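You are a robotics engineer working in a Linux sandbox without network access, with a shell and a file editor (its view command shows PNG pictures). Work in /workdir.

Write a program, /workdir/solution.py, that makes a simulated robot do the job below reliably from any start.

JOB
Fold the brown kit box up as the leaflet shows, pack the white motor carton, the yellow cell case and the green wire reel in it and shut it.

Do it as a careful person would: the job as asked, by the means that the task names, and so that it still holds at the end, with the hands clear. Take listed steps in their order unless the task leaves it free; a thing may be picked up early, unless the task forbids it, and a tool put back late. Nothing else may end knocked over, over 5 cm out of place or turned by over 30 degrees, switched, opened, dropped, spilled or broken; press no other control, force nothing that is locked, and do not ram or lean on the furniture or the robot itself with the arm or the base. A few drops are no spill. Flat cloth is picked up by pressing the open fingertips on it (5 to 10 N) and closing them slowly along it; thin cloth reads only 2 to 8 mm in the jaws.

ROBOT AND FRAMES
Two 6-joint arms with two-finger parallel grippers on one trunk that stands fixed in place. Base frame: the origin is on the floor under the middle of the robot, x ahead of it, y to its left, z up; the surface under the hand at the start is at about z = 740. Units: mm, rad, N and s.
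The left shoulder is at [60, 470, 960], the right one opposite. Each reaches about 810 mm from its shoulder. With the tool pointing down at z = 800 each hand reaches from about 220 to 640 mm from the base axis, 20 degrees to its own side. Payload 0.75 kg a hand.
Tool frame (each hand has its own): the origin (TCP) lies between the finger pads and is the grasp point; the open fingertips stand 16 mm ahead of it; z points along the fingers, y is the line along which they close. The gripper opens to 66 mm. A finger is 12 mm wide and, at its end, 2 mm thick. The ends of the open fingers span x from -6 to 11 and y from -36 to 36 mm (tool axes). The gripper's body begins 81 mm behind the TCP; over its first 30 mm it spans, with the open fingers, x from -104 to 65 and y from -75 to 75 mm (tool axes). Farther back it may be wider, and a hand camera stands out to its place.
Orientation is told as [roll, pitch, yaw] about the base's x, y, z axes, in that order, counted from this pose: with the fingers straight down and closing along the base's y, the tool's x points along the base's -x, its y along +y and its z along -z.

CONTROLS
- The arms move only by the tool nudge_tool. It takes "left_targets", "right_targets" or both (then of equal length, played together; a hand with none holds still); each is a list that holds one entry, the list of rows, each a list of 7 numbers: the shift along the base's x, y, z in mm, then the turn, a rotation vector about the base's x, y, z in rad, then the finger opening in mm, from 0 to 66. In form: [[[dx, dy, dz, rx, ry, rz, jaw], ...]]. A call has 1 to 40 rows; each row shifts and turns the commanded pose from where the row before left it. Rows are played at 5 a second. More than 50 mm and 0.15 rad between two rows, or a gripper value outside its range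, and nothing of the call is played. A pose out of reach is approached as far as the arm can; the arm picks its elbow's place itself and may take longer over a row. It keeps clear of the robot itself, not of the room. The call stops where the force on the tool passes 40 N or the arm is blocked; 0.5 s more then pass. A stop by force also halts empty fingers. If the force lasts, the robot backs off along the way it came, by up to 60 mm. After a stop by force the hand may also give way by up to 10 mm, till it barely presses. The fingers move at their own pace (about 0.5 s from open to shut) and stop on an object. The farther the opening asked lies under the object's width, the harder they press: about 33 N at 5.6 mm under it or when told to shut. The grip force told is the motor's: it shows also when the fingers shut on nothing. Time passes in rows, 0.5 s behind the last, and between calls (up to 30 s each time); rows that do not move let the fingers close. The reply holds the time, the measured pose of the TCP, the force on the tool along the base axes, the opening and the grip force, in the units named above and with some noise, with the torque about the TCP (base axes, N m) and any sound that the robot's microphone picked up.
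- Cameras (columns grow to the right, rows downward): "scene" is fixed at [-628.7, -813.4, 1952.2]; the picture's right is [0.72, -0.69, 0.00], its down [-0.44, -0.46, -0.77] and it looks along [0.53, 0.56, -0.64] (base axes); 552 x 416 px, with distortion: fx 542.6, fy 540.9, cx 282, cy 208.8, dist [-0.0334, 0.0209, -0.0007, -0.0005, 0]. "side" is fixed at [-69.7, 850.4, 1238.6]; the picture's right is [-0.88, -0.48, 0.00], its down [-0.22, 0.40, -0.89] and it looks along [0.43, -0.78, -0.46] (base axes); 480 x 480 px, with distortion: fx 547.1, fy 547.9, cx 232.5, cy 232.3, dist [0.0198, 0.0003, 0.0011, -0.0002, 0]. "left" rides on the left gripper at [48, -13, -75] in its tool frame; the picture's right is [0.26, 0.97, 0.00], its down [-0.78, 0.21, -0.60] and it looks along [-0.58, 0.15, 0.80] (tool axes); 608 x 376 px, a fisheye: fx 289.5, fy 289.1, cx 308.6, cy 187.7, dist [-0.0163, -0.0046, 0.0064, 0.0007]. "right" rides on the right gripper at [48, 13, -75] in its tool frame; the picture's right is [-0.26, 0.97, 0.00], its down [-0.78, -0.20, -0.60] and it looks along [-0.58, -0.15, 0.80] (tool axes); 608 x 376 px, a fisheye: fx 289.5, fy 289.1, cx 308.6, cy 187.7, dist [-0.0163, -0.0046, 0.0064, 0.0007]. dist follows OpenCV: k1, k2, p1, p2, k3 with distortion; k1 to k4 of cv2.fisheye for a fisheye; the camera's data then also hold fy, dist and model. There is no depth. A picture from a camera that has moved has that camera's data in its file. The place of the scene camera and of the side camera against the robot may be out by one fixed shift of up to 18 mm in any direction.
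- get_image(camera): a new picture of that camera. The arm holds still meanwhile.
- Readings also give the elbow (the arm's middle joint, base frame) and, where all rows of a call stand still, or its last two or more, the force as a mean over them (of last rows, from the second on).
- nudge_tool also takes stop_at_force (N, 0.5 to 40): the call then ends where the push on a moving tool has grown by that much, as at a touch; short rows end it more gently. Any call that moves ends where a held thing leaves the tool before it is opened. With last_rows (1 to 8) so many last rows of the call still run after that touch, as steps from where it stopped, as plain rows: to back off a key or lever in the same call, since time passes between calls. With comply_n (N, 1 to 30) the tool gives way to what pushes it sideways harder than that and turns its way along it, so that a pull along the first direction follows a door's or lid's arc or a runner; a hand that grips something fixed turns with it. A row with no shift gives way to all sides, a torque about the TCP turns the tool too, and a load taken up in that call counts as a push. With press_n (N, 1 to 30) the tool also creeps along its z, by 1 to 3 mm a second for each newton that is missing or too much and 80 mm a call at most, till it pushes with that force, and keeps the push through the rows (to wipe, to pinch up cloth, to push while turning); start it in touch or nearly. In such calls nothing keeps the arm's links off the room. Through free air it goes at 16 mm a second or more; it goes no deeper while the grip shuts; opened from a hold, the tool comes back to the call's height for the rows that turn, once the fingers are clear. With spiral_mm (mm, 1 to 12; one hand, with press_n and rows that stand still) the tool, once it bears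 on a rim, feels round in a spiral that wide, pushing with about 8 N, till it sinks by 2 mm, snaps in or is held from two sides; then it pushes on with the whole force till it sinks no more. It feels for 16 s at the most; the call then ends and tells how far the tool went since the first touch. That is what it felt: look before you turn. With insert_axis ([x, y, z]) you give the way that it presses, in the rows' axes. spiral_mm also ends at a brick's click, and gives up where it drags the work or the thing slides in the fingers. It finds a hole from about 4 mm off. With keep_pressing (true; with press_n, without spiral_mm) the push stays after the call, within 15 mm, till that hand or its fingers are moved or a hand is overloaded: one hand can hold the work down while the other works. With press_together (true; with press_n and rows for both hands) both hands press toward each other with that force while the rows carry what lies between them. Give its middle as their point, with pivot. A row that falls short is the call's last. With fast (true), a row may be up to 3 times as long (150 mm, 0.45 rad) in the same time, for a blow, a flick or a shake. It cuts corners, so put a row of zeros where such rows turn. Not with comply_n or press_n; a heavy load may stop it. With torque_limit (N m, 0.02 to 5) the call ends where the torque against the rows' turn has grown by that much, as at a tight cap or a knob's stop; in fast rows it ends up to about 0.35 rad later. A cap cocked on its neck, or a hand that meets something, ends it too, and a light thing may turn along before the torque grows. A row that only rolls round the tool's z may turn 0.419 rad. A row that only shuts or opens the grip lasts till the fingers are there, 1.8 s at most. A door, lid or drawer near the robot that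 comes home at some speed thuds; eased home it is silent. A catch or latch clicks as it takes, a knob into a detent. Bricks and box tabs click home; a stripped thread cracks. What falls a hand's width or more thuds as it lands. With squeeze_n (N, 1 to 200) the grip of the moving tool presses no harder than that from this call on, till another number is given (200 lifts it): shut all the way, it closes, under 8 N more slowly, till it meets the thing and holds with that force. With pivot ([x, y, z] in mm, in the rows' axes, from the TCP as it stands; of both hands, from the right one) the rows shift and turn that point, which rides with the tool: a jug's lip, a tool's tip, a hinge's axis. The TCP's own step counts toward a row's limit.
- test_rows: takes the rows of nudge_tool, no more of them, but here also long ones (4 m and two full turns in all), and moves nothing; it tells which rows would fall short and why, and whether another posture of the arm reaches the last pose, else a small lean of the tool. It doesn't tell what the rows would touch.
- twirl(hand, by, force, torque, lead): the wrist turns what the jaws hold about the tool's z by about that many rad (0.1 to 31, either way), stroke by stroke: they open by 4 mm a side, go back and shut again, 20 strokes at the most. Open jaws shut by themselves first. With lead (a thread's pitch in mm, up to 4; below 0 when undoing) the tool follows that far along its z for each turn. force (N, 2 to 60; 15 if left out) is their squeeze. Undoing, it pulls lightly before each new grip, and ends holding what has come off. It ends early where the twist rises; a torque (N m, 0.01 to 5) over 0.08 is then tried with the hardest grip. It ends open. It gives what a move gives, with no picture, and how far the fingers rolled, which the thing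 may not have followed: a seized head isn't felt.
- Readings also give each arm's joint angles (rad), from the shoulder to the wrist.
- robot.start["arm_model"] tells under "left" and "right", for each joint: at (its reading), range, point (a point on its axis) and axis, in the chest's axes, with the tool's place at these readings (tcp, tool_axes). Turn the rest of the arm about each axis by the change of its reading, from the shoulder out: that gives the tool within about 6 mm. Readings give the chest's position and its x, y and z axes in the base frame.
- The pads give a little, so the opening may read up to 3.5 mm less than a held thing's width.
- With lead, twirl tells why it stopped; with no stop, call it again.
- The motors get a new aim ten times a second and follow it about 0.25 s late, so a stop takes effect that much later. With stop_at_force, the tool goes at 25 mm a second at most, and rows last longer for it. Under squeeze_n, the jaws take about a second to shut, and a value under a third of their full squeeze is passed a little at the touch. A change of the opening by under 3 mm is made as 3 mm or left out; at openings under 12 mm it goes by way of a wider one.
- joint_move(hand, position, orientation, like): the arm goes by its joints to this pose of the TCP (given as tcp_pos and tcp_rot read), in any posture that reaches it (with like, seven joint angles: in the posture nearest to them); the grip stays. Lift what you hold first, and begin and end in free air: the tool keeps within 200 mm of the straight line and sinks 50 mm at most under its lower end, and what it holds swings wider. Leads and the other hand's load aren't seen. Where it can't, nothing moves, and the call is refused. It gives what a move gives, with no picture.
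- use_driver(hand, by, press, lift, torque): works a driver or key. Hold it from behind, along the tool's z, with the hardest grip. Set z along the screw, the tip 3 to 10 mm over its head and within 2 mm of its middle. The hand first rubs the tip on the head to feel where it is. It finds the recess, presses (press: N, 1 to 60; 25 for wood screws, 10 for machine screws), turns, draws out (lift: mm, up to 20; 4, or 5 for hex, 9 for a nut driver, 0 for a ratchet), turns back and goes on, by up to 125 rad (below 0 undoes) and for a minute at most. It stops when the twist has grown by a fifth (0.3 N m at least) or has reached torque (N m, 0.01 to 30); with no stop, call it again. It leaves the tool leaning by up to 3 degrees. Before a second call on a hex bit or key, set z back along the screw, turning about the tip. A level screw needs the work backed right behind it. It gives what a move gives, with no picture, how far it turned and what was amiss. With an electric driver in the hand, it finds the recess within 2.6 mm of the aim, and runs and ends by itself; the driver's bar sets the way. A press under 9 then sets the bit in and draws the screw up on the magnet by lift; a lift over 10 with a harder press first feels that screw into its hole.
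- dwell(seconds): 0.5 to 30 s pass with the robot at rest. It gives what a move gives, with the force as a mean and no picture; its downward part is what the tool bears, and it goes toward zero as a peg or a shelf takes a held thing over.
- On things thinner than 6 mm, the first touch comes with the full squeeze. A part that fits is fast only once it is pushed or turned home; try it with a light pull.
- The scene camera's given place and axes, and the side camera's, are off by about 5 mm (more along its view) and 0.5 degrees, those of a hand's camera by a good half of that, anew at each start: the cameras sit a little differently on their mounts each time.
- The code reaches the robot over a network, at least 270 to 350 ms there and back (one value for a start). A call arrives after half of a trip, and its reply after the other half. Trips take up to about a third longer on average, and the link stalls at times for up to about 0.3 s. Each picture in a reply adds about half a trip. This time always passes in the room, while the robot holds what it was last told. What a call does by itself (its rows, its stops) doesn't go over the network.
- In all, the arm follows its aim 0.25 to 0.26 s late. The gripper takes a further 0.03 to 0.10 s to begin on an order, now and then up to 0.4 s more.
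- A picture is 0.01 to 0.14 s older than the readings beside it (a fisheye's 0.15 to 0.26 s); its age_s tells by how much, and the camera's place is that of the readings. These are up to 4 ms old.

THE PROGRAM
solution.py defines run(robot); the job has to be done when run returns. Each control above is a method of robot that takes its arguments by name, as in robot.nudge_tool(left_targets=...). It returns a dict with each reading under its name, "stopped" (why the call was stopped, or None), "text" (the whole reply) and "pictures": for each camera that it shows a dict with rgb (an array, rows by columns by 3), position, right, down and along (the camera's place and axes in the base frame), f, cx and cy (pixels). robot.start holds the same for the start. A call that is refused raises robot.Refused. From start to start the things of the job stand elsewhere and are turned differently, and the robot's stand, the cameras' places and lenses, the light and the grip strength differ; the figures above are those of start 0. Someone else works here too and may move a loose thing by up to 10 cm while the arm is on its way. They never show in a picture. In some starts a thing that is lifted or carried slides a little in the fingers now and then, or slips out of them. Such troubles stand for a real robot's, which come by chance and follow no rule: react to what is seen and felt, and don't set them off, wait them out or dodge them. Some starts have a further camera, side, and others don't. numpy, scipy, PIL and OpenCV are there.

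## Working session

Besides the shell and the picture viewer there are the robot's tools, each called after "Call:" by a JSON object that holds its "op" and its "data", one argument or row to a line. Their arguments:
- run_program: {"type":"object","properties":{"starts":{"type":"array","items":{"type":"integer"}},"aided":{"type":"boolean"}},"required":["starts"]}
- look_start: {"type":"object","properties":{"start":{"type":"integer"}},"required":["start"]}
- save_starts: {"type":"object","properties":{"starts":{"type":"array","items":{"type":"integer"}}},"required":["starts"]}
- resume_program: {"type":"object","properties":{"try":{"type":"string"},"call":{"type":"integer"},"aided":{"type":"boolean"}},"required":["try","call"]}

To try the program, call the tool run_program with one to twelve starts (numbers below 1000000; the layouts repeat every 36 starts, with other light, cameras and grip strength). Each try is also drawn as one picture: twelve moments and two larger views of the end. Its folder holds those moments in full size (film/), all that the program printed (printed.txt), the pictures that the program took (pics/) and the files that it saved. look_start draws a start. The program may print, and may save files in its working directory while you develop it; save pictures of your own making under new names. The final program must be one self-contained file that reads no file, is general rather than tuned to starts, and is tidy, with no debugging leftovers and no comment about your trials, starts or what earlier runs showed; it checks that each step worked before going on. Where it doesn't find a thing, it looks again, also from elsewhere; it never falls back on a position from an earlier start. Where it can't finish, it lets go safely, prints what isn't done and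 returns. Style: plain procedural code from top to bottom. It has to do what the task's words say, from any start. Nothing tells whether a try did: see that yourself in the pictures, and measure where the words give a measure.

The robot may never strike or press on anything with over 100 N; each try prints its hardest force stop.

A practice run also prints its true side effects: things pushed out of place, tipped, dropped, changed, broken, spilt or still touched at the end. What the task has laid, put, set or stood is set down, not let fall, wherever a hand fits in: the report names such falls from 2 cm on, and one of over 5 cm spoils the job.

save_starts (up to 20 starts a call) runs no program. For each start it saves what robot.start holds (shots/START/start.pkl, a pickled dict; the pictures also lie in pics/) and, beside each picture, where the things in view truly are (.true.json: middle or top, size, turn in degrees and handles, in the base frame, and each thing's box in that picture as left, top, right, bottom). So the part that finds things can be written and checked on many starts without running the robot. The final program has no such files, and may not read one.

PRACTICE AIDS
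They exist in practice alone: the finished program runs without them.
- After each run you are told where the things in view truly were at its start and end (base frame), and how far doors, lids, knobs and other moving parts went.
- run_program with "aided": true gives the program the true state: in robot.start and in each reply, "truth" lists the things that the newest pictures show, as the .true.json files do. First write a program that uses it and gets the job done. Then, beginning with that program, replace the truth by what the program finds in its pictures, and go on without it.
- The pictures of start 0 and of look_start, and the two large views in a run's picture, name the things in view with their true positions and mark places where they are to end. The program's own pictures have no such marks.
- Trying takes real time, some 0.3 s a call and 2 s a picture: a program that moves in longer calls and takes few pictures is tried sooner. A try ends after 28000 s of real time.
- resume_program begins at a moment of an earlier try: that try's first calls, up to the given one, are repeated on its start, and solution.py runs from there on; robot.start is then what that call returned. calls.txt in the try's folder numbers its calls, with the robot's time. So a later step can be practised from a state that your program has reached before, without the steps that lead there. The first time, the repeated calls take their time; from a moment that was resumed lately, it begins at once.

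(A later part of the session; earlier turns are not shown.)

```bash
cd /workdir; sed -n 420,860p good_121.py
```

```text
def sample(image, pixels):
    """The image at these pixels; zero outside it."""
    grid = np.float32(pixels).reshape(len(pixels), -1, 2)
    return cv2.remap(image, grid, None, cv2.INTER_LINEAR).reshape(pixels.shape[:-1] + image.shape[2:])


def table_points(xs, ys, z=TABLE):
    return np.stack(np.meshgrid(xs, ys, [z], indexing='ij'), -1)[:, :, 0]


def make_view(hand, picture):
    """A picture with its camera's true pose."""
    flip = np.diag([1, LINK['mirror'], 1])
    place, axes = nominal_mount(hand)
    tool = flip @ np.array([picture['right'], picture['down'], picture['along']]).T @ axes.T
    q = inverse(hand, flip @ picture['position'] - tool @ place, tool, ARM[hand]['q'])
    eye, axes = camera_pose(hand, q, ARM[hand]['calibration'])
    return {'hand': hand, 'q': q, 'eye': eye, 'axes': axes, 'rgb': picture['rgb'], 'dist': np.array(picture['dist']),
            'focal': (picture['f'], picture['fy']), 'centre': (picture['cx'], picture['cy'])}


def filtered(view):
    """A copy of the view with its colours against the table's, masks for what is in the clear, and edge filters."""
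    def derivative(image, blur, dx, dy):
        return cv2.Sobel(cv2.GaussianBlur(image, (0, 0), blur), -1, dx, dy, ksize=3) / (8 if dx + dy == 1 else 4)

    arm, logs = ARM[view['hand']], np.log(np.float32(view['rgb']) + 4)
    red, green, blue = cv2.split(cv2.GaussianBlur(logs, (0, 0), 0.9))
    colours = np.dstack([(red + green + blue) / 3, red - blue, red + blue - 2 * green])
    if 'table' not in arm:
        seen = sample(colours, project(view, table_points(np.arange(300, 560, 8), np.arange(-460, 500, 8))))
        arm['table'] = np.median(seen[seen[..., 0] > np.percentile(seen[..., 0], 98) - 0.7], 0)
    light, warmth, hue = cv2.split(np.float32(colours - arm['table']))

    arm['brightest'] = np.maximum(arm['brightest'], light + warmth)     # what has always been dark is the gripper
    clear = cv2.erode(np.float32(arm['brightest'] > -0.9), np.ones((9, 9)), borderValue=0)
    brown = np.float32((np.abs(warmth) < 0.22) & (light > -1.1))
    brown = cv2.erode(cv2.morphologyEx(brown, cv2.MORPH_CLOSE, np.ones((7, 7))), np.ones((9, 9))) * clear

    grey = logs.mean(2)
    slopes = np.dstack([derivative(image, blur, *order) for image, blur in ((grey, 0.8), (hue, 1.3))
                        for order in ((1, 0), (0, 1))])
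    return {**view, 'light': light, 'warmth': warmth, 'hue': hue, 'clear': clear, 'brown': brown, 'slopes': slopes,
            'steepest': cv2.dilate(np.hypot(*cv2.split(slopes)[:2]), np.ones((7, 7))),
            'bends': np.dstack([derivative(grey, 1.2, *order) for order in ((2, 0), (1, 1), (0, 2))])}


# ---------------------------------------------------------------- finding the box in pictures

def visible_marks(view, box):
    """The edge marks that no panel hides: their numbers, their places on their panels, and whether they lie flat."""
    axes, origins = placed(box)
    own = axes[MARK_PANEL]
    points = np.einsum('nij,nj->ni', own, MARK_AT) + origins[MARK_PANEL]
    to_eye = np.einsum('nji,nj->ni', own, view['eye'] - points)
    flat = (np.einsum('nj,j->n', own[:, :, 2], axes[0, :, 2]) > 0.995) & (points[:, 2] < origins[0, 2] + 25)
    fold = np.array([box.get(name, 0) for name in PANELS])[MARK_PANEL]
    face = np.sign(to_eye[:, 2])
    outline = (MARK_KIND == 'o') | (MARK_KIND == 'c') & ~flat
    spots = MARK_AT.copy()
    spots[:, 2] = face * np.where(outline & ((to_eye * MARK_OUT).sum(1) > 0), -1.0, 1.5)
    inside = (MARK_KIND == 'h') & (face > 0)
    spots -= MARK_OUT * (inside * 1.5 * np.tan(np.radians(np.clip(fold, 0, 110)) / 2))[:, None]
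    spots += MARK_OUT * ((MARK_KIND == 'c') & flat & (MARK_PANEL > 0))[:, None]
    points = np.einsum('nij,nj->ni', own, spots) + origins[MARK_PANEL]
    eyes = np.einsum('pji,pj->pi', axes, view['eye'] - origins)[:, None]
    ends = np.einsum('pji,pnj->pni', axes, points - origins[:, None])
    share = eyes[..., 2:] / (eyes[..., 2:] - ends[..., 2:] + 1e-9)
    cells = np.clip(eyes + share * (ends - eyes) + 400.5, 0, 799).astype(int)
    numbers = np.arange(len(PANELS))[:, None]
    hidden = (PANEL_MAP[cells[..., 1], cells[..., 0]] == numbers) & (numbers != MARK_PANEL)
    hidden &= (share[..., 0] > 0) & (share[..., 0] < 1)
    keep = np.flatnonzero(~hidden.any(0))
    return keep, spots[keep], flat[keep], np.abs(unit(to_eye)[keep, 2])


def mark_pixels(view, frames, keep, spots):
    axes, origins = frames
    return project(view, np.einsum('nij,nj->ni', axes[MARK_PANEL[keep]], spots) + origins[MARK_PANEL[keep]])


def edge_search(view, box, reach):
    """How much the picture looks like each mark's edge, at steps of up to reach pixels across that edge."""
    keep, spots, flat, facing = visible_marks(view, box)
    upright = 'z' not in box
    frames, out, kind = placed(box), MARK_OUT[keep], MARK_KIND[keep][:, None]
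    pixels = mark_pixels(view, frames, keep, spots)
    along = mark_pixels(view, frames, keep, spots + np.cross([0, 0, 1], out)) - pixels
    across = unit(along[:, ::-1] * [1, -1])
    across *= np.where(((mark_pixels(view, frames, keep, spots + out) - pixels) * across).sum(1) < 0, -1, 1)[:, None]
    steps = np.arange(-reach, reach + 0.1, 0.5 if reach < 10 else 1.0)
    line = pixels[:, None] + steps[:, None] * across[:, None]
    patch = line[:, :, None] + np.linspace(-4, 4, 5)[:, None] * along[:, None, None]
    slopes, bends = sample(view['slopes'], patch).mean(2), sample(view['bends'], patch).mean(2)
    nx, ny = across[:, :1], across[:, 1:]
    step = (slopes[..., 0] * nx + slopes[..., 1] * ny) / 0.04
    steepest = sample(view['steepest'], patch).mean(2) / 0.04 + 1e-6
    hue = -(slopes[..., 2] * nx + slopes[..., 3] * ny) / 0.011
    groove = (bends[..., 0] * nx * nx + 2 * bends[..., 1] * nx * ny + bends[..., 2] * ny * ny) / 0.01
    lying = np.where(kind == 'o', 0.5 * np.minimum(np.abs(step), 1.6) + 0.7 * np.clip(hue, -1, 1)
                     + 0.2 * np.clip(step, -1, 1), np.clip(groove / np.where(kind == 'h', 1, 2.5), -1, 1.3))
    lying *= np.where(kind == 'o', np.clip(2.5 / steepest, 0, 1) ** 2, 1)
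    raised = np.minimum(0.6 * np.log2(1 + np.abs(step)), 1.4) * np.clip(np.abs(step) / steepest / 0.7, 0, 1) ** 2
    raised = np.maximum(raised, np.clip(groove / 2, 0, 1.4) * np.clip(3 / steepest, 0, 1) ** 2)
    match = np.where(flat[:, None] | (kind == 'h'), np.maximum(lying, 0.7 * raised * upright), raised)
    valid = sample(view['clear' if upright else 'brown'], line) > 0.9
    use = (valid.mean(1) > 0.5) & (np.linalg.norm(along, axis=1) > 0.25)
    return {'keep': keep[use], 'spots': spots[use], 'pixels': pixels[use], 'across': across[use], 'steps': steps,
            'match': (match * valid)[use], 'flat': flat[use], 'facing': facing[use]}


def fit_box(views, box, spread, reaches=(12, 6, 3)):
    """Draws the model's edges onto the pictures'. spread tells which of the box's numbers may change, and how far.

    Returns the box, the information matrix of those numbers, and how many marks found their edge of how many in view.
    """
    names, prior = list(spread), np.array(list(spread.values()), float) ** -2
    first = np.array([box.get(name, 0.0) for name in names])
    values = first.copy()

    def with_values(numbers):
        return {**box, **dict(zip(names, numbers))}

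    for reach in reaches:
        searches = [edge_search(view, with_values(values), reach) for view in views]
        match, steps = np.concatenate([s['match'] for s in searches]), searches[0]['steps']

        def shifts(numbers):
            frames = placed(with_values(numbers))
            moved = [mark_pixels(view, frames, s['keep'], s['spots']) - s['pixels'] for view, s in zip(views, searches)]
            return np.concatenate([(by * s['across']).sum(1) for by, s in zip(moved, searches)])

        slope = np.array([shifts(values + 0.1 * e) / 0.1 for e in np.eye(len(names))]).T
        liking = np.exp(4 * np.minimum(match, 1.1) + 1.5 * match) * (match > 0.15)
        move = np.zeros(len(names))
        for width in np.repeat([0.55 * reach, 0.4 * reach, 0.3 * reach], 3):
            miss = steps - (slope @ move)[:, None]
            weights = liking * np.exp(-0.5 * (miss / width) ** 2)
            total = weights.sum(1) + 1e-9
            sure = total / (total + 12 * width / (steps[1] - steps[0]))
            mean = (weights * miss).sum(1) / total
            variance = (weights * miss ** 2).sum(1) / total - mean ** 2
            trust = sure / (0.15 * variance + 0.25 + (0.25 * width) ** 2)
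            information = slope.T @ (trust[:, None] * slope)
            move += np.linalg.solve(information + np.diag(prior),
                                    slope.T @ (trust * mean) - prior * (values + move - first))
        values = values + move
    return with_values(values), information, sure.sum(), len(sure)


def blank_guesses(views):
    """Likely places of the flat blank, which is a shade darker and less yellow than the table; the best first."""
    xs, ys = np.arange(-160, 1000, 5), np.arange(-700, 760, 5)
    grid = table_points(xs, ys)
    card, weight = 0, 0.05
    for view in views:
        pixels = project(view, grid)
        known = sample(view['brown'], pixels)
        shade = sample(cv2.GaussianBlur(view['hue'] / 0.08 - view['light'] / 0.2, (0, 0), 1), pixels) * known
        shade -= cv2.GaussianBlur(shade, (0, 0), 7) / (cv2.GaussianBlur(known, (0, 0), 7) + 1e-3)
        share = known * (400 / np.linalg.norm(grid - view['eye'], axis=-1)) ** 4
        card, weight = card + share * np.clip(shade, -0.3, 0.3), weight + share
    blank = np.float32(PANEL_MAP < 255)
    for x, y, _ in MARK_AT[MARK_KIND != 'o']:
        cv2.circle(blank, (int(x) + 400, int(y) + 400), 5, 1.7, -1)
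    blank = cv2.GaussianBlur(blank, (0, 0), 6) - cv2.GaussianBlur(blank, (0, 0), 35)
    around = table_points(np.arange(-400, 401, 5), np.arange(-400, 401, 5), 0)
    peaks = []
    for yaw in range(0, 360, 3):
        shape = sample(blank, (around @ turn('z', yaw))[..., :2] + 400)
        _, score, _, (column, row) = cv2.minMaxLoc(cv2.matchTemplate(np.float32(card / weight), shape, cv2.TM_CCORR))
        peaks.append((score, xs[row] + 400.0, ys[column] + 400.0, float(yaw)))
    guesses = []
    for _, x, y, yaw in sorted(peaks, reverse=True):
        if all(abs(wrapped(yaw - other['yaw'])) > 12 for other in guesses):
            guesses.append({'x': x, 'y': y, 'yaw': yaw})
    return guesses[:5]


def blank_in_view(view, box):
    """The flat blank's full pose as one camera sees it, which takes in that camera's own error."""
    spread = {'x': 30, 'y': 30, 'z': 12, 'roll': 3, 'pitch': 3, 'yaw': 5}
    starts = [box] + [{**box, key: box[key] + shift} for key in 'xy' for shift in (14, -14)]
    return max((fit_box([view], start, spread, (22, 12, 6, 3)) for start in starts), key=lambda fit: fit[2])


# ---------------------------------------------------------------- finding the items in pictures

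ITEMS = {'wire reel': (54, 54, 28), 'motor carton': (78, 36, 30), 'cell case': (74, 42, 22)}


def likeness(view, name):
    """For each pixel: above zero where it has one of the item's colours, below zero where it is table or card."""
    light, warmth, hue = view['light'], view['warmth'], view['hue']
    yellow = binary_fill_holes((warmth > 0.25) & (hue < -0.25))     # the cell case with its label
    green = (hue < -0.3) & (warmth < -0.3)
    blue = (warmth < -0.8) & ~green
    pale = (warmth < -0.2) & (light > -0.9) & ~green & ~blue
    brown = (warmth >= -0.2) & ~yellow & (light > -1.5)
    worth = {'wire reel': (-1, 1.5, -2, 1), 'motor carton': (-1, -1, 1.5, 1), 'cell case': (1.3, -1, -1, 0)}[name]
    return np.float32(np.dot(np.dstack([yellow, green, blue, pale]), worth) - brown) * view['clear']


def item_score(view, like, name, pose, floor):
    """How well an item at (x, y, yaw) would fill what has its colours, with table or card all round; 2 is perfect."""
    length, width, height = ITEMS[name]
    rim = np.array([heading(a) for a in range(0, 360, 20)]) if name == 'wire reel' else np.array(
        [(1, 1), (-1, 1), (-1, -1), (1, -1)])
    sums = []
    for margin in (0, 6):
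        outline = rim * [length / 2 + margin, width / 2 + margin] @ turn('z', -pose[2])[:2, :2] + pose[:2]
        corners = np.concatenate([np.c_[outline, np.full(len(rim), floor + z)] for z in (0, height)])
        pixels = project(view, corners)
        (left, top), (right, bottom) = np.int32([pixels.min(0), pixels.max(0) + 2]).clip(0)
        hull, part = cv2.convexHull(np.int32((pixels - [left, top]) * 16)), like[top:bottom, left:right]
        inside = (part * cv2.fillConvexPoly(np.zeros_like(part), hull, 1, shift=4)).sum() if part.size else 0
        sums.append(np.array([inside, cv2.contourArea(hull) / 256 + 1]))
    body, ring = sums[0], sums[1] - sums[0]
    return body[0] / body[1] - ring[0] / ring[1]


def find_item(view, name, near=(450, 0), within=620, floor=TABLE):
    """The item's best (x, y, yaw) within so far of a place, and its score."""
    like = likeness(filtered(view), name)
    grid = table_points(near[0] + np.arange(-within, within, 4), near[1] + np.arange(-within, within, 4), floor + 20)
    plan = sample(like, project(view, grid))
    blobs = cv2.GaussianBlur(plan, (0, 0), 4) - cv2.GaussianBlur(plan, (0, 0), 11) + 0.5 * cv2.blur(plan, (7, 7))
    blobs *= (np.abs(grid[..., 0] - 480) < 290) & (np.linalg.norm(grid - view['eye'], axis=-1) < 750)
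    peaks = np.argwhere((blobs == cv2.dilate(blobs, np.ones((15, 15)))) & (blobs > 0.3))
    best = np.r_[near, 0], 0

    def score(pose):
        return item_score(view, like, name, pose, floor)

    for row, column in sorted(peaks.tolist(), key=lambda cell: -blobs[cell[0], cell[1]])[:5]:
        starts = product((-16, 0, 16), (-16, 0, 16), (0,) if name == 'wire reel' else range(0, 180, 20))
        pose = max((np.r_[grid[row, column, :2], 0] + start for start in starts), key=score)
        for size in (10, 10, 6, 6, 4, 4, 2, 2, 1, 1, 0.5):
            for axis in turn('z', -pose[2]) * [size, size, 2 * size]:
                pose = max((pose, pose + axis, pose - axis), key=score)
        best = max(best, (pose, score(pose)), key=lambda found: found[1])
    return best


# ---------------------------------------------------------------- looking

def both_pictures(spots, toward, tilt, distance):
    travel({hand: watching(hand, spots[hand], toward * SIDE[hand], tilt, distance) for hand in SIDE})
    return [take_picture(hand) for hand in SIDE]


def survey():
    """Finds the flat blank on the table, roughly, looking again from elsewhere if need be."""
    views = []
    for x, y, tilt in ((370, 170, 0), (430, 120, 10), (360, 260, -6)):
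        views += map(filtered, both_pictures({hand: (x, y * SIDE[hand]) for hand in SIDE}, 0, tilt, 390))
        for guess in blank_guesses(views):
            fits = [blank_in_view(view, guess) for view in views[-2:]]
            box, _, found, _ = max(fits, key=lambda fit: fit[2] / (fit[3] + 20))
            if any(fit[2] > 0.84 * fit[3] + 5 for fit in fits):
                BOX.clear()
                BOX.update(dict.fromkeys(list(PANELS)[1:], 0.0), x=box['x'], y=box['y'], yaw=box['yaw'])
                return views
    raise Trouble('the flat box was not found')


def fingertip_pixels(view, calibration):
    """Where the outer corners of the open fingertips show, if the camera sits on its mount as the calibration says."""
    place, axes = nominal_mount(view['hand'])
    on_mount = {**view, 'eye': place + calibration[6:9], 'axes': rotation(calibration[9:]) @ axes}
    return project(on_mount, np.array([[7.3, 34.1, 16.1], [7.3, -34.1, 16.1]]))


def fingertips_seen(view):
    """The same corners in the part of the picture that has always been dark."""
    dark, usual = np.argwhere(ARM[view['hand']]['brightest'] < -0.9)[:, ::-1], fingertip_pixels(view, np.zeros(12))
    corners = []
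    for corner, opposite in (usual, usual[::-1]):
        near = dark[np.linalg.norm(dark - corner, axis=1) < 45]
        out = near @ unit(unit(opposite - corner) - [0, 0.8])
        corners.append(near[out > out.max() - 1].mean(0))
    return np.array(corners)


def apparent_pose(view, calibration, place):
    """The pose in which a view, placed as it is, shows the blank, if this calibration and place are the true ones."""
    eye, axes = camera_pose(view['hand'], view['q'], calibration)
    error = view['axes'] @ axes.T
    middle = view['eye'] + error @ (np.r_[place[:2], TABLE + 1.5] - eye) - [0, 0, TABLE + 1.5]
    return np.r_[middle, Rotation.from_matrix(error @ turn('z', place[2])).as_euler('XYZ', degrees=True)]


def solve_calibration(views):
    """Fits both arms' joint offsets, their cameras' mounts and the blank's place; tells how well each view agrees."""
    sightings = []
    for view in views:
        box, information, found, count = blank_in_view(filtered(view), BOX)
        if found > 0.82 * count + 5:
            spread = np.linalg.inv(information + np.eye(6) * 1e-4) * 2 + np.diag([0.5, 0.5, 0.5, 0.1, 0.1, 0.1]) ** 2
            pose = np.array([box[name] for name in ('x', 'y', 'z', 'roll', 'pitch', 'yaw')])
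            sightings.append((view, pose, np.linalg.inv(np.linalg.cholesky(spread))))
    usual = np.tile([0.03] * 3 + [0.05] * 3 + [2.5] * 3 + [0.005] * 3, 2)
    fingers = {view['hand']: (view, fingertips_seen(view)) for view in views[:2]}

    def misfits(numbers):
        arms = dict(zip(SIDE, (numbers[:24] * usual).reshape(2, 12)))
        errors = [apparent_pose(view, arms[view['hand']], numbers[24:]) - pose for view, pose, _ in sightings]
        tips = [(fingertip_pixels(view, arms[hand]) - seen).ravel() / 0.2 for hand, (view, seen) in fingers.items()]
        return np.concatenate([numbers[:24], *tips] + [weigh @ np.r_[error[:5], wrapped(error[5])]
                                                       for error, (_, _, weigh) in zip(errors, sightings)])

    result = least_squares(misfits, np.r_[np.zeros(24), BOX['x'], BOX['y'], BOX['yaw']], loss='soft_l1', f_scale=2)
    BOX.update(zip(('x', 'y', 'yaw'), result.x[24:]))
    for hand, calibration in zip(SIDE, (result.x[:24] * usual).reshape(2, 12)):
        ARM[hand]['calibration'] = calibration
    for view in views:
        view['eye'], view['axes'] = camera_pose(view['hand'], view['q'], ARM[view['hand']]['calibration'])
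    return [(view['hand'], np.sqrt(np.mean(error ** 2)))
            for (view, _, _), error in zip(sightings, result.fun[32:].reshape(-1, 6))]


def calibrate():
    """Looks at the flat blank in many postures to learn where the fingertips truly are. Returns the views."""
    postures = ((0, -22, 0, 250), (-45, 0, 0, 300), (-90, 32, 0, 270), (-100, 0, 0, 220), (-90, 25, -90, 250),
                (0, 15, 0, 210), (-90, 25, 90, 250), (50, -15, 0, 260), (100, 0, 0, 230), (70, 25, 0, 260))
    for _ in range(3):
        views = survey()
        if abs(wrapped(BOX['yaw'])) < 90:
            take_over(-LINK['mirror'])
            views = survey()
        ends = {'left': world([0, -20, 0]), 'right': world([0, 190, 0])}
        for hand, s in SIDE.items():
            travel({OTHER[hand]: watching(OTHER[hand], (420, -400 * s), 0, 10, 330)})
            views.append(take_picture(OTHER[hand]))
            spot = np.clip(ends[hand][0], 370, 470), s * np.clip(s * ends[hand][1], 40, 220)
            for toward, tilt, roll, distance in postures:
                pose = watching(hand, spot, toward * s, tilt, distance, roll * s)
                if comfortable(hand, *pose[:2]) and pose[0][0] > 285:
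                    travel({hand: pose})
                    views.append(take_picture(hand))
        solve_calibration(views)
        agreeing = [hand for hand, misfit in solve_calibration(views) if misfit < 2.5]
        if min(agreeing.count(hand) for hand in SIDE) >= 6:
            LINK['seen'] = dict(BOX)
            return views
    raise Trouble('the cameras could not be calibrated on the flat box')


def post(hand, toward=90):
    """Where a hand waits, out of the other's way and with the box in view."""
    return watching(hand, (410, 10 + 140 * SIDE[hand]), -toward * SIDE[hand], 18, 400)


def poses_between(start, goal, step=6):
    """The box's places along a slide to the goal."""
    shift = {'x': goal['x'] - start['x'], 'y': goal['y'] - start['y'], 'yaw': wrapped(goal['yaw'] - start['yaw'])}
    count = int((np.hypot(shift['x'], shift['y']) + 2 * abs(shift['yaw'])) / step) + 1
    return [{key: start[key] + k * shift[key] for key in shift} for k in np.linspace(0, 1, count + 1)[1:]]


def match_score(views, box, name):
    """How well the edges of a panel and of those that hang on it show.

    Flat edges count less, as shadows look like them; so does a closed front wall, which the bare ears resemble.
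    A flap near the angle that it was bent to has a head start, since the table's edge may pass for its edge.
    """
    family, score = [name], 12 * (name not in ('front', 'back') and abs(box[name] - BOX[name]) < 12)
    for other, panel in PANELS.items():
        family += [other] * (panel[0] in family)
    own = np.isin(MARK_PANEL, [list(PANELS).index(member) for member in family])
    for view in views:
        search = edge_search(view, box, 1.5)
        matches = search['match'].max(1).clip(0, 1.4 - 0.4 * search['flat']) - 0.55
        score += matches @ (own[search['keep']] * np.minimum(search['facing'] / 0.25, 1) ** 2)
    return score * (0.4 if name == 'front' and box[name] > 80 else 1)


def likely_folds(views, box, name):
    """How a crease may stand; the front wall's three creases go together, as do back wall, lid and wings."""
    if name == 'front':
        names = 'front', 'top', 'inner'
        keys = [(0, 0, 0), (0, 1, 15), (15, 15, 40), (44, 52, 58), (52, 38, 78), (90, 86, 94)]
    elif name == 'back':
        names = 'back', 'lid', 'wing+', 'wing-'
        keys = [(*key, *wings) for key in ((0, 0), (18, 8), (37, 17), (45, 28), (48, 40), (65, 42))
                for wings in ((box['wing+'], box['wing-']), (25, 25))] + [(90, lid, 88, 88) for lid in (56, 71, 80, 90)]
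    else:
        return [{**box, name: angle} for angle in np.arange(-48.0 if 'ear' in name else 0.0, 97, 3)]
    guesses = [{**box, **dict(zip(names, key))} for key in keys]
    if name == 'back':      # a lid that stands elsewhere than thought draws the whole box aside
        guesses = [fit_box(views, guess, {'x': 10, 'y': 10}, (14, 7))[0] for guess in guesses]
    return [fit_box(views, guess, dict.fromkeys(names, 4), (10, 6, 3))[0] for guess in guesses]


def locate(views):
    """The box where it should be, else on its way there, else anywhere near; and the share of its edges that show."""
    steps = sorted(np.mgrid[-100:101:50, -100:101:50, -22:23:22].reshape(3, -1).T, key=np.linalg.norm)
    around = [{key: BOX[key] + change for key, change in zip(('x', 'y', 'yaw'), step)} for step in steps]
    best = BOX, 0
    for place in around[:1] + poses_between(BOX, LINK['seen'], 30) + around[1:]:
        box, _, found, count = fit_box(views, {**BOX, **place}, {'x': 20, 'y': 20, 'yaw': 6}, (24, 12, 6, 3))
        best = max(best, (box, found / (count + 10)), key=lambda fit: fit[1])
        if best[1] > 0.83:
            break
    return best


def look(*changed):
    """Sees the box from both sides and updates its place and its creases; the named creases may stand anyhow."""
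    for headings in ((45, 90) if changed else (90,), (20, 60, 90)):
        views = []
        for toward in headings:
            travel({hand: post(hand, toward) for hand in SIDE})
            views += [filtered(take_picture(hand)) for hand in SIDE]
        box = locate(views)[0]
        for name in changed:
            box = max(likely_folds(views, box, name), key=lambda guess: match_score(views, guess, name))
        creases = [name for name in list(PANELS)[1:] if abs(box[name] - BOX[name]) > 0 or name in changed]
        spread = {'x': 10, 'y': 10, 'yaw': 3, **{name: 2 for name in creases if abs(box[name]) > 20}}
        box, _, found, count = fit_box(views, box, spread, (6, 3))
        if found > 0.75 * count:
            LINK['seen'] = dict(box)
            BOX.update(box)
            return
    raise Trouble('the box is not to be seen')


def glance(hand):
    """Corrects the box's place from where this hand stands."""
    box, _, found, count = fit_box([filtered(take_picture(hand))], BOX, {'x': 6, 'y': 6, 'yaw': 1}, (16, 8, 4, 3))
    if found < 0.7 * count:
        raise Trouble('the box is not where it was')
    BOX.update(box)


# ---------------------------------------------------------------- folding

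WORK = {'x': 408.0, 'y': 64.0, 'yaw': 180.0}        # where the side walls and the lid are raised
FRONT_WORK = {'x': 432.0, 'y': 42.0, 'yaw': 180.0}  # where the ears are folded and the front wall is rolled
```

```bash
cd /workdir; sed -n 860,1180p good_121.py
```

```text
FRONT_WORK = {'x': 432.0, 'y': 42.0, 'yaw': 180.0}  # where the ears are folded and the front wall is rolled
LID_WORK = {'x': 400.0, 'y': 168.0, 'yaw': 180.0}   # where the lid's flaps are folded
TRAY = {'x': 454.0, 'y': 15.0, 'yaw': 90.0}         # where the tray is packed and shut, its lid toward the robot

# For each flap: the hand that bends it and its lean, a point of its crease, its outward heading, its length, and
# the place and the lean of the other hand, which holds the blank down.
FLAPS = {'side+': ('right', (-90, 4), (86.5, 56), 0, 49, (-60, -20), (90, 36, -50)),
         'side-': ('left', (90, 8), (-86.5, -66), 180, 49, (54, 10), (-90, 34, -45)),
         'inner': ('left', (180, 3), (0, -147.4), -90, 45.6, (0, 25), (-90, 35, -82)),
         'wing+': ('right', (-90, 6), (82, 278), 0, 40.5, (-66, 233), (90, 45, -55)),
         'wing-': ('right', (-90, 6), (-82, 278), 180, 40.5, (62, 233), (90, 30, 98)),
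         'flap': ('right', (180, 3), (-28, 313.5), 90, 40.2, (0, 172), (90, 38, 0))}

# The grips on the tray's walls: the hand, its place and its lean, and the wall's thickness.
GRIPS = {'upright': ('left', (50, -88), (180, 4), 10), 'front': ('left', (50, -88), (180, 26), 10),
         'side+': ('left', (86.5, -30), (-90, 20), 3), 'side-': ('right', (-86.5, -30), (-90, 20), 3)}


def pose(tip, axes, jaw, push=(0, 0, 0), at=TIP):
    """A pose of a path, given in the box frame."""
    return world(tip), turned(axes), jaw, turned(np.array(push, float)), at


def fingertips(hand):
    """Where they are, in the box frame."""
    return local(tip_pose(hand, joints(hand))[0])


def lies_at(goal, within):
    """Whether the box lies within so many mm of a place; a degree of yaw counts as 3.6 mm."""
    errors = BOX['x'] - goal['x'], BOX['y'] - goal['y'], 3.6 * wrapped(BOX['yaw'] - goal['yaw'])
    return np.abs(errors).max() < within


def drag_blank(goal):
    """Slides the blank to a place under the shut fingertips of both hands."""
    def finger(hand, spot, z, force=0, drag=(0, 0, 0)):
        leant = eased(hand, world([*spot, z]), lean(-80 * SIDE[hand], 10, 90 * SIDE[hand]))
        return (*leant, 0, force * (0.55 * np.array(drag) - [0, 0, 1]))

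    def awkward(hand, spot):
        """Prefers the middle of the bottom or of the lid, over the table and within easy reach."""
        tip = world([*spot, 0])
        far = np.hypot(*(tip - shoulder(hand))[:2])
        return abs(spot[0]) + abs(spot[1] - 87 + 122 * SIDE[hand]) + 5 * max(0, 330 - tip[0]) + 3 * max(0, far - 590)

    spots = {hand: min(((x, y) for x in range(-60, 61, 15) for y in ys), key=lambda spot: awkward(hand, spot))
             for hand, ys in (('left', (-35, -65, -115) if BOX['side+'] < 40 else (-25,)), ('right', (150, 180, 210)))}
    for hand in SIDE:
        travel({hand: finger(hand, spots[hand], 25)})
    follow({hand: [finger(hand, spots[hand], *key) for key in ((14,), (7,), (3, 3), (3, 7), (3, 7))] for hand in SIDE},
           squeeze_n=200)
    paths = {hand: [] for hand in SIDE}
    for place in poses_between(dict(BOX), goal):
        before = {hand: world([*spots[hand], 3]) for hand in SIDE}
        BOX.update(place)
        for hand in SIDE:
            paths[hand].append(finger(hand, spots[hand], 3, 7, unit(world([*spots[hand], 3]) - before[hand])))
    follow({hand: paths[hand] + paths[hand][-1:] * 2 + [finger(hand, spots[hand], z) for z in (3, 12, 40, 70)]
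            for hand in SIDE})


def pin(hand, spot, leaning, force):
    """Holds the blank down with shut fingertips."""
    axes = eased(hand, world([*spot, 3]), turned(lean(*leaning)))[1]
    travel({hand: (world([*spot, 25]), axes, 0)})
    follow({hand: [(world([*spot, z]), axes, 0, (0, 0, -push))
                   for z, push in ((14, 0), (7, 0), (3, 0), (3, 4), (3, 8), (3, force), (3, force))]}, squeeze_n=200)


def start_flap(name):
    """Breaks the crease of a flat flap: one pad pushes on its edge, then the hand pinches it and rolls inward."""
    hand, leaning, crease, outward, length, held, _ = FLAPS[name]
    frame, apart, most = turn('z', outward), length + 16, 36 if name == 'inner' else 24
    to_holder = unit(np.r_[held - length * heading(outward) - crease, 0])

    def at(roll, clear=0, rise=0, inward=0, down=0, jaw=16):
        """The inner fingertip 16 mm inside the crease and the outer one at the edge, the lower one on its ground."""
        rolled = frame @ turn('y', -roll)
        half, axes = rolled @ [apart / 2, 0, 0], rolled @ frame.T @ lean(*leaning)
        z = max(3, -apart * heading(roll)[1]) + 5 * heading(leaning[1])[1] + rise
        return pose(np.r_[crease, z] + frame @ [clear - 16, 0, 0] + half, axes, min(length + jaw, 66),
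                    inward * to_holder - [0, 0, down], TIP + axes.T @ half * np.clip(-roll / 2 - 1.3, -1, 1))

    travel({hand: at(-6, 0, 105)})
    glance(hand)
    travel({hand: at(-6, 9, 25)})
    follow({hand: [at(-6, 9, rise, 0, down) for rise, down in ((14, 0), (8, 0), (3, 0), (0, 3), (0, 6), (0, 8))]
            + [at(-6, clear, 0, 3, 8) for clear in (7, 5, 3, 1, 0)]
            + [at(-6, 0, 0, inward, 8) for inward in (4, 5.5, 7, 8, 8)]}, squeeze_n=200)
    if (fingertips(hand) - local(aim(hand)[0]))[:2] @ heading(outward) > 5:
        raise Trouble(f'a finger is caught short of the {name} panel')
    follow({hand: [at(roll, 0, 0, 7.5, down) for roll, down in ((-4.5, 8), (-3, 9), (-2, 11))]
            + [at(-1.2, 0, 0, 7.5, 14, jaw) for jaw in (16, 1, 1, 1, 1)]
            + [at(roll, 0, 0, 7.5, 14, 1) for roll in np.r_[0:most:1.5, most, most]]}, squeeze_n=14)
    if LINK['reply'][real(hand) + '_gripper_force'] < 4:
        raise Trouble(f'the {name} panel slipped from the fingers')
    BOX[name] = 13
    follow({hand: [at(most * (1 + 2 * share) / 3, 0, 0, 7.5 * share, 14 * share, 1) for share in (0.8, 0.5, 0.2, 0)]
            + [at(most / 3, clear, rise, 0, 0, 22) for clear, rise in ((0, 1), (0, 1), (3, 3), (8, 8), (10, 22))]})


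def overbend(angle):
    """How far a crease has to be bent to come to rest at this angle."""
    return angle / 0.6 + 12


def bend_flap(name, peak, attempt):
    """One pad bends a flap over to the peak angle, while the other hand holds the blank."""
    hand, leaning, crease, outward, length, _, _ = FLAPS[name]
    frame, origin = turn('z', outward), np.r_[crease, 1.5]
    rolled = frame @ turn('y', 6)
    axes = rolled @ frame.T @ lean(*leaning)

    def at(angle, clear=0, share=1, rise=0):
        """The outer pad on the flap at this angle, or clear outside it, with a share of the force that it takes."""
        (c, s), arm, apart = heading(angle), length - 8, np.interp(angle, [40, 95], [60, 18])
        if angle < 90:
            x, z = length * c + 1.5 * s, max(length * s - 1.5 * c - 8, -1)
            push = [-share * np.interp(angle, [30, 70], [9, 3.5]), 0, 0]
        else:
            x, z = arm * c + 1.5 * s, arm * s - 1.5 * c
            force = share * ((1.25 * angle + 22) / arm + (length > 45) * np.interp(angle, [125, 145], [0, 8]))
            push = [-force * s, 0, force * c]
        half = rolled @ [apart / 2, 0, 0]
        return pose(origin + frame @ [x + clear, 0, z + 5 * heading(leaning[1])[1] + rise] - half, axes, apart,
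                    frame @ push, TIP + axes.T @ half)

    pin(OTHER[hand], *FLAPS[name][5:], 20)
    if BOX[name] < 20 + 20 * (attempt % 2):
        start_flap(name)
    first, angles = BOX[name], np.r_[12:36:3, 36:130:6, 130:peak:2, peak, peak]
    travel({hand: at(first, 10, 0, 25)}, TABLE + (30 if first == 13 else 105))
    approach = ((10, 0, 14), (10, 0, 6), (9, 0, 1), (6, 0, 0), (3, 0, 0), (0, 0.1, 0), (0, 0.3, 0))
    bend = [at(angle, 0, min(1, 0.3 + (angle - first) / 16)) for angle in angles if first < angle <= peak]
    follow({hand: [at(first, *key) for key in approach] + bend}, squeeze_n=200)
    call('dwell', seconds=2)
    BOX[name] = 0.6 * (peak - 12)
    BOX.update({ear: -38 for ear in PANELS if PANELS[ear][0] == name})
    back = 95 if peak > 130 else 0.6 * peak
    follow({hand: [at(angle, 0, (angle - back) / (peak - back)) for angle in np.linspace(peak, back, 9)[1:]]
            + [at(back, clear, 0, rise) for clear, rise in ((6, 0), (10, 2), (11, 12), (11, 30), (11, 55))]})
    lift(OTHER[hand], 70)


def fold_ear(name, peak):
    """Pinches an ear of an upright side wall from above and turns it in."""
    sx, sy = 1 if name[-1] == '+' else -1, -1 if name.startswith('front') else 1
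    hand, radius = ('left', 42) if sy < 0 else ('right', 39)
    pin(OTHER[hand], (0, 225 if sy < 0 else -165), (100 * sy, 10, 90 * sy), 8)

    def at(angle, jaw, z=30):
        tip = np.array([86.5 * sx, 88 * sy, 0]) + turn('z', angle * sx * sy) @ [0, sy * radius, z]
        return (*eased(hand, world(tip), turned(lean((90 + max(angle, -10)) * sx * sy, 0))), jaw)

    found, first = np.clip(BOX[name], -30, 90), np.clip(BOX[name], -10, 90)
    travel({hand: at(found, 56, 70)})
    follow({hand: [at(found, 56, z) for z in (55, 42, 30, 30)] + [at(first, jaw) for jaw in (50, 30, 0, 0, 0)]},
           squeeze_n=200)
    if not 1 < gap(hand) < 8:
        raise Trouble(f'the {name} panel is not between the fingers')
    follow({hand: [at(angle, 0) for angle in np.r_[np.linspace(first, peak, 24)[1:], peak]]})
    call('dwell', seconds=2)
    BOX[name] = 88
    follow({hand: [at(angle, 0) for angle in np.linspace(peak, 88, 9)[1:]]
            + [at(88, 24, z) for z in (30, 30, 45, 65, 90)]})
    lift(OTHER[hand])


def astride(inside, z, tilt, apart, inward=0, down=0, jaw=None):
    """The left hand over the front wall: its inner fingertip so far inside the crease, the hand leaning out by tilt."""
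    rolled = turn('x', tilt)
    half, axes = rolled @ [0, apart / 2, 0], rolled @ lean(180, 3)
    jaw = apart if jaw is None else jaw
    return pose([-45, inside - 91.5, z] - half, axes, jaw, (0, inward, -down), TIP + axes.T @ half)


def pinch_wall(z):
    """Closes the left fingers on the front wall and its inner wall at this height."""
    closing = (18, 19), (15, 16), (12, 13), *[(8.4, 10)] * 4
    follow({'left': [astride(inside, z, 0, apart, 0, 3, 0) for inside, apart in closing]})


def press_tabs(y):
    """The left hand holds the front wall closed and the right presses on its top. Tells whether the tabs went home."""
    def ridge(z, force=0):
        return world([66, y, z]) + 2 * np.sign(axes[2, 1]) * axes[:, 1], axes, 0, (0, 0, -force)

    axes, home = eased('right', world([66, y, 52]), turned(lean(225, 32, -90)), 1.0)[1], False
    travel({'right': ridge(72)}, 812)
    follow({'right': [ridge(*key) for key in ((66,), (62,), (58,), (56, 4), (55, 8), (54, 12), (53, 16))],
            'left': [astride(8.4, 19, 0, 10, 0, 3, 0)]}, squeeze_n=8)
    top = fingertips('right')[2]
    try:
        for force in (24, 28, 31, 33):
            if 'click' not in LINK['heard'] and fingertips('right')[2] > 46:
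                follow({'right': [ridge(52, force - less) for less in (3, 1, 0)],
                        'left': [astride(8.4, 17, 0, 10, 0, 10, 0)]})
        entered = 'click' in LINK['heard'] or 46 < fingertips('right')[2] < top - 2.8
        follow({'left': [astride(8.4, 17, 0, 10, 0, 0, jaw) for jaw in (0, 12, 12, 15, 15)], 'right': [ridge(52, 24)]})
        if entered:     # the tabs go all the way only once the wall is let go
            follow({'right': [ridge(51, force) for force in (23, 26, 28, 28, 28)]})
            home = True
    except Trouble as why:
        print(f'pressing the tabs home: {why}')
    follow({'right': [ridge(*key) for key in ((53, 12), (55, 4), (60,), (68,), (78,))],
            'left': [astride(8.4, 19, 0, 10, jaw=15)]})
    for hand in SIDE:
        correct_command(hand, joints(hand))
    return home


def roll_front():
    """Raises the front wall, rolls its inner wall over the ears, pinches both and presses the tabs home."""
    pin('right', *FLAPS['inner'][5:], 20)
    LINK['heard'] = ''
    if BOX['front'] + BOX['inner'] < 22:
        start_flap('inner')
    if BOX['front'] < 30:   # the shut fingers push the wall up from under its edge and open on the way over it
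        rise = [(-120, 12, 31, 0, 0, 0), (-109, 2.5, 31, 0, 0, 0), (-105, 2.5, 31, 0, 1, 0), (-98, 6, 33, 0, 3, 0),
                (-90, 22, 35, 0, 3, 0), (-79, 40, 35, 0, 2, 0), (-60, 55, 35, 0, 2, 0), (-38, 63, 35, 0, 1, 0),
                (-30, 67, 35, 30, 1, 0), (-22, 70, 35, 62, 1, 0), (0, 70, 35, 62, 1, 0), (16, 68, 35, 62, 1, 1),
                (31, 62, 35, 55, 2, 2)]
    else:                   # the outer finger sets the wall upright while the inner one stays clear above it
        rise = [(-14, 92, 45, 66, 0, 0), (-8, 80, 45, 66, 0, 0), (12, 80, 45, 66, 1, 0), (28, 80, 45, 66, 3, 0),
                (43, 80, 45, 66, 4, 0), (41, 67, 38, 55, 4, 1)]
    roll = [(35, 54, 30, 44, 2, 4), (34, 44, 22, 39.5, 0, 7), (31, 35, 17, 35, 0, 7), (25, 27, 10, 28, 0, 5),
            (20, 22, 4, 22, 0, 3)]
    travel({'left': astride(*rise[0])})
    BOX.update(front=52, top=39, inner=78)
    follow({'left': [astride(*key) for key in between(rise + roll, 3)]}, squeeze_n=200)
    pinch_wall(20)
    lift('right', 75)
    for z in (12, 9):       # a weak grip needs the longer lever near the inner wall's edge
        if gap('left') > 13:
            follow({'left': [astride(20, height, 0, 24, 0, 2) for height in np.linspace(20, z, 4)]})
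            pinch_wall(z)
            call('dwell', seconds=4)
    if not 5 < gap('left') < 13:
        raise Trouble('the inner wall did not close')
    follow({'left': [astride(8.4, 19, 0, 10, 0, 3, 0)] * 2}, squeeze_n=8)
    for y in fingertips('left')[1] + np.array([1.3, -2.2, -5.5, 4.5]):
        if press_tabs(y) or 'click' in LINK['heard'] and press_tabs(y):
            BOX.update(front=90, top=92, inner=87)
            break
    follow({'left': [astride(8.4, z, 0, 10, jaw=jaw) for z, jaw in ((20, 30), (20, 50), (40, 50), (65, 50), (85, 50))]},
           squeeze_n=200)
    lift('right')


def on_lid(back, lid, along, outside=0):
    """A point so far along the lid and outside it, with the back wall and the lid at these angles."""
    c, s = heading(back + lid)
    return np.r_[0, [91.5, 1.5] + 49.1 * heading(back) + along * np.array([c, s]) + outside * np.array([s, -c])]


def tipped(point, angle):
    """A point of the tray, with the tray tipped about the foot of its front wall."""
    return turn('x', angle) @ np.add(point, [0, 93, 0]) - [0, 93, 0]


def on_wall(grip, z=22, jaw=0, angle=0):
    """A hand astride a wall of the tray, with the tray tipped by this angle."""
    _, spot, leaning, _ = GRIPS[grip]
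    return pose(tipped([*spot, z], angle), turn('x', angle) @ lean(*leaning), jaw)


def take_wall(grip, squeeze):
    hand, _, _, thickness = GRIPS[grip]
    travel({hand: on_wall(grip, 75, 36)})
    keys = (58, 36), (40, 36), (28, 34), (22, 20), *[(22, 0)] * 5
    follow({hand: [on_wall(grip, z, jaw) for z, jaw in keys]}, squeeze_n=squeeze)
    if not 0.4 * thickness < gap(hand) < thickness + 5:
        raise Trouble('the wall is not between the fingers')


def leave_wall(grip):
    follow({GRIPS[grip][0]: [on_wall(grip, z, 28) for z in (22, 22, 22, 40, 60, 85)]}, squeeze_n=200)


def raise_lid():
    """Tips the tray by its front wall so that a finger gets under the lid, and creases back wall and lid upward."""
    def under(angle, back, lid, clear=0):
        tilt = np.interp(angle + back + lid, [30, 80], [45, 35])
        slope = max(angle + back + lid, 114 - tilt)
        edge = tipped(on_lid(back, lid, 173, 1.5), angle)
        return pose(edge + np.r_[-10, (clear + 2) * heading(slope - 90) - 18 * heading(slope)], lean(-105, tilt, 90), 0)

    take_wall('upright', 22)
    follow({'left': [on_wall('upright', angle=angle) for angle in np.linspace(0, 22, 8)]})
    travel({'right': under(22, -6, -3, 35)}, 900)
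    keys = between([(22, -6, -3, 35), (22, -6, -3, 0), (22, 6, 4, 0), (18, 22, 10, 0), (10, 42, 12, 0), (3, 66, 12, 0),
                    (0, 90, 14, 0), (0, 90, 30, 0), (0, 90, 47, 0)], 4)
    follow({'right': [under(*key) for key in keys], 'left': [on_wall('upright', angle=key[0]) for key in keys]})
    BOX.update(back=38, lid=18)
    follow({'right': [under(0, *key) for key in between([(90, 47, 0), (72, 34, 0), (52, 20, 0), (44, 18, 45)], 4)]})
    lift('right')
    leave_wall('upright')


def slide_tray(goal):
    """Slides the tray by its front wall, or by a side wall where that is out of reach."""
    grips = [grip for grip in ('front', 'side+', 'side-') if comfortable(GRIPS[grip][0], *on_wall(grip)[:2])]
    grip, path = (grips + ['front'])[0], []
    take_wall(grip, 12)
    for place in poses_between(dict(BOX), goal, 14):
        BOX.update(place)
        path.append(on_wall(grip))
    follow({GRIPS[grip][0]: path + path[-1:]})
    leave_wall(grip)


# ---------------------------------------------------------------- the items

def spot_item(views, name):
    """Notes where an item lies, if one of the views shows it clearly."""
    place, score = max((find_item(view, name) for view in views), key=lambda found: found[1])
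    if score > 1.5:
        ITEM[name] = place
    return score > 1.5
```

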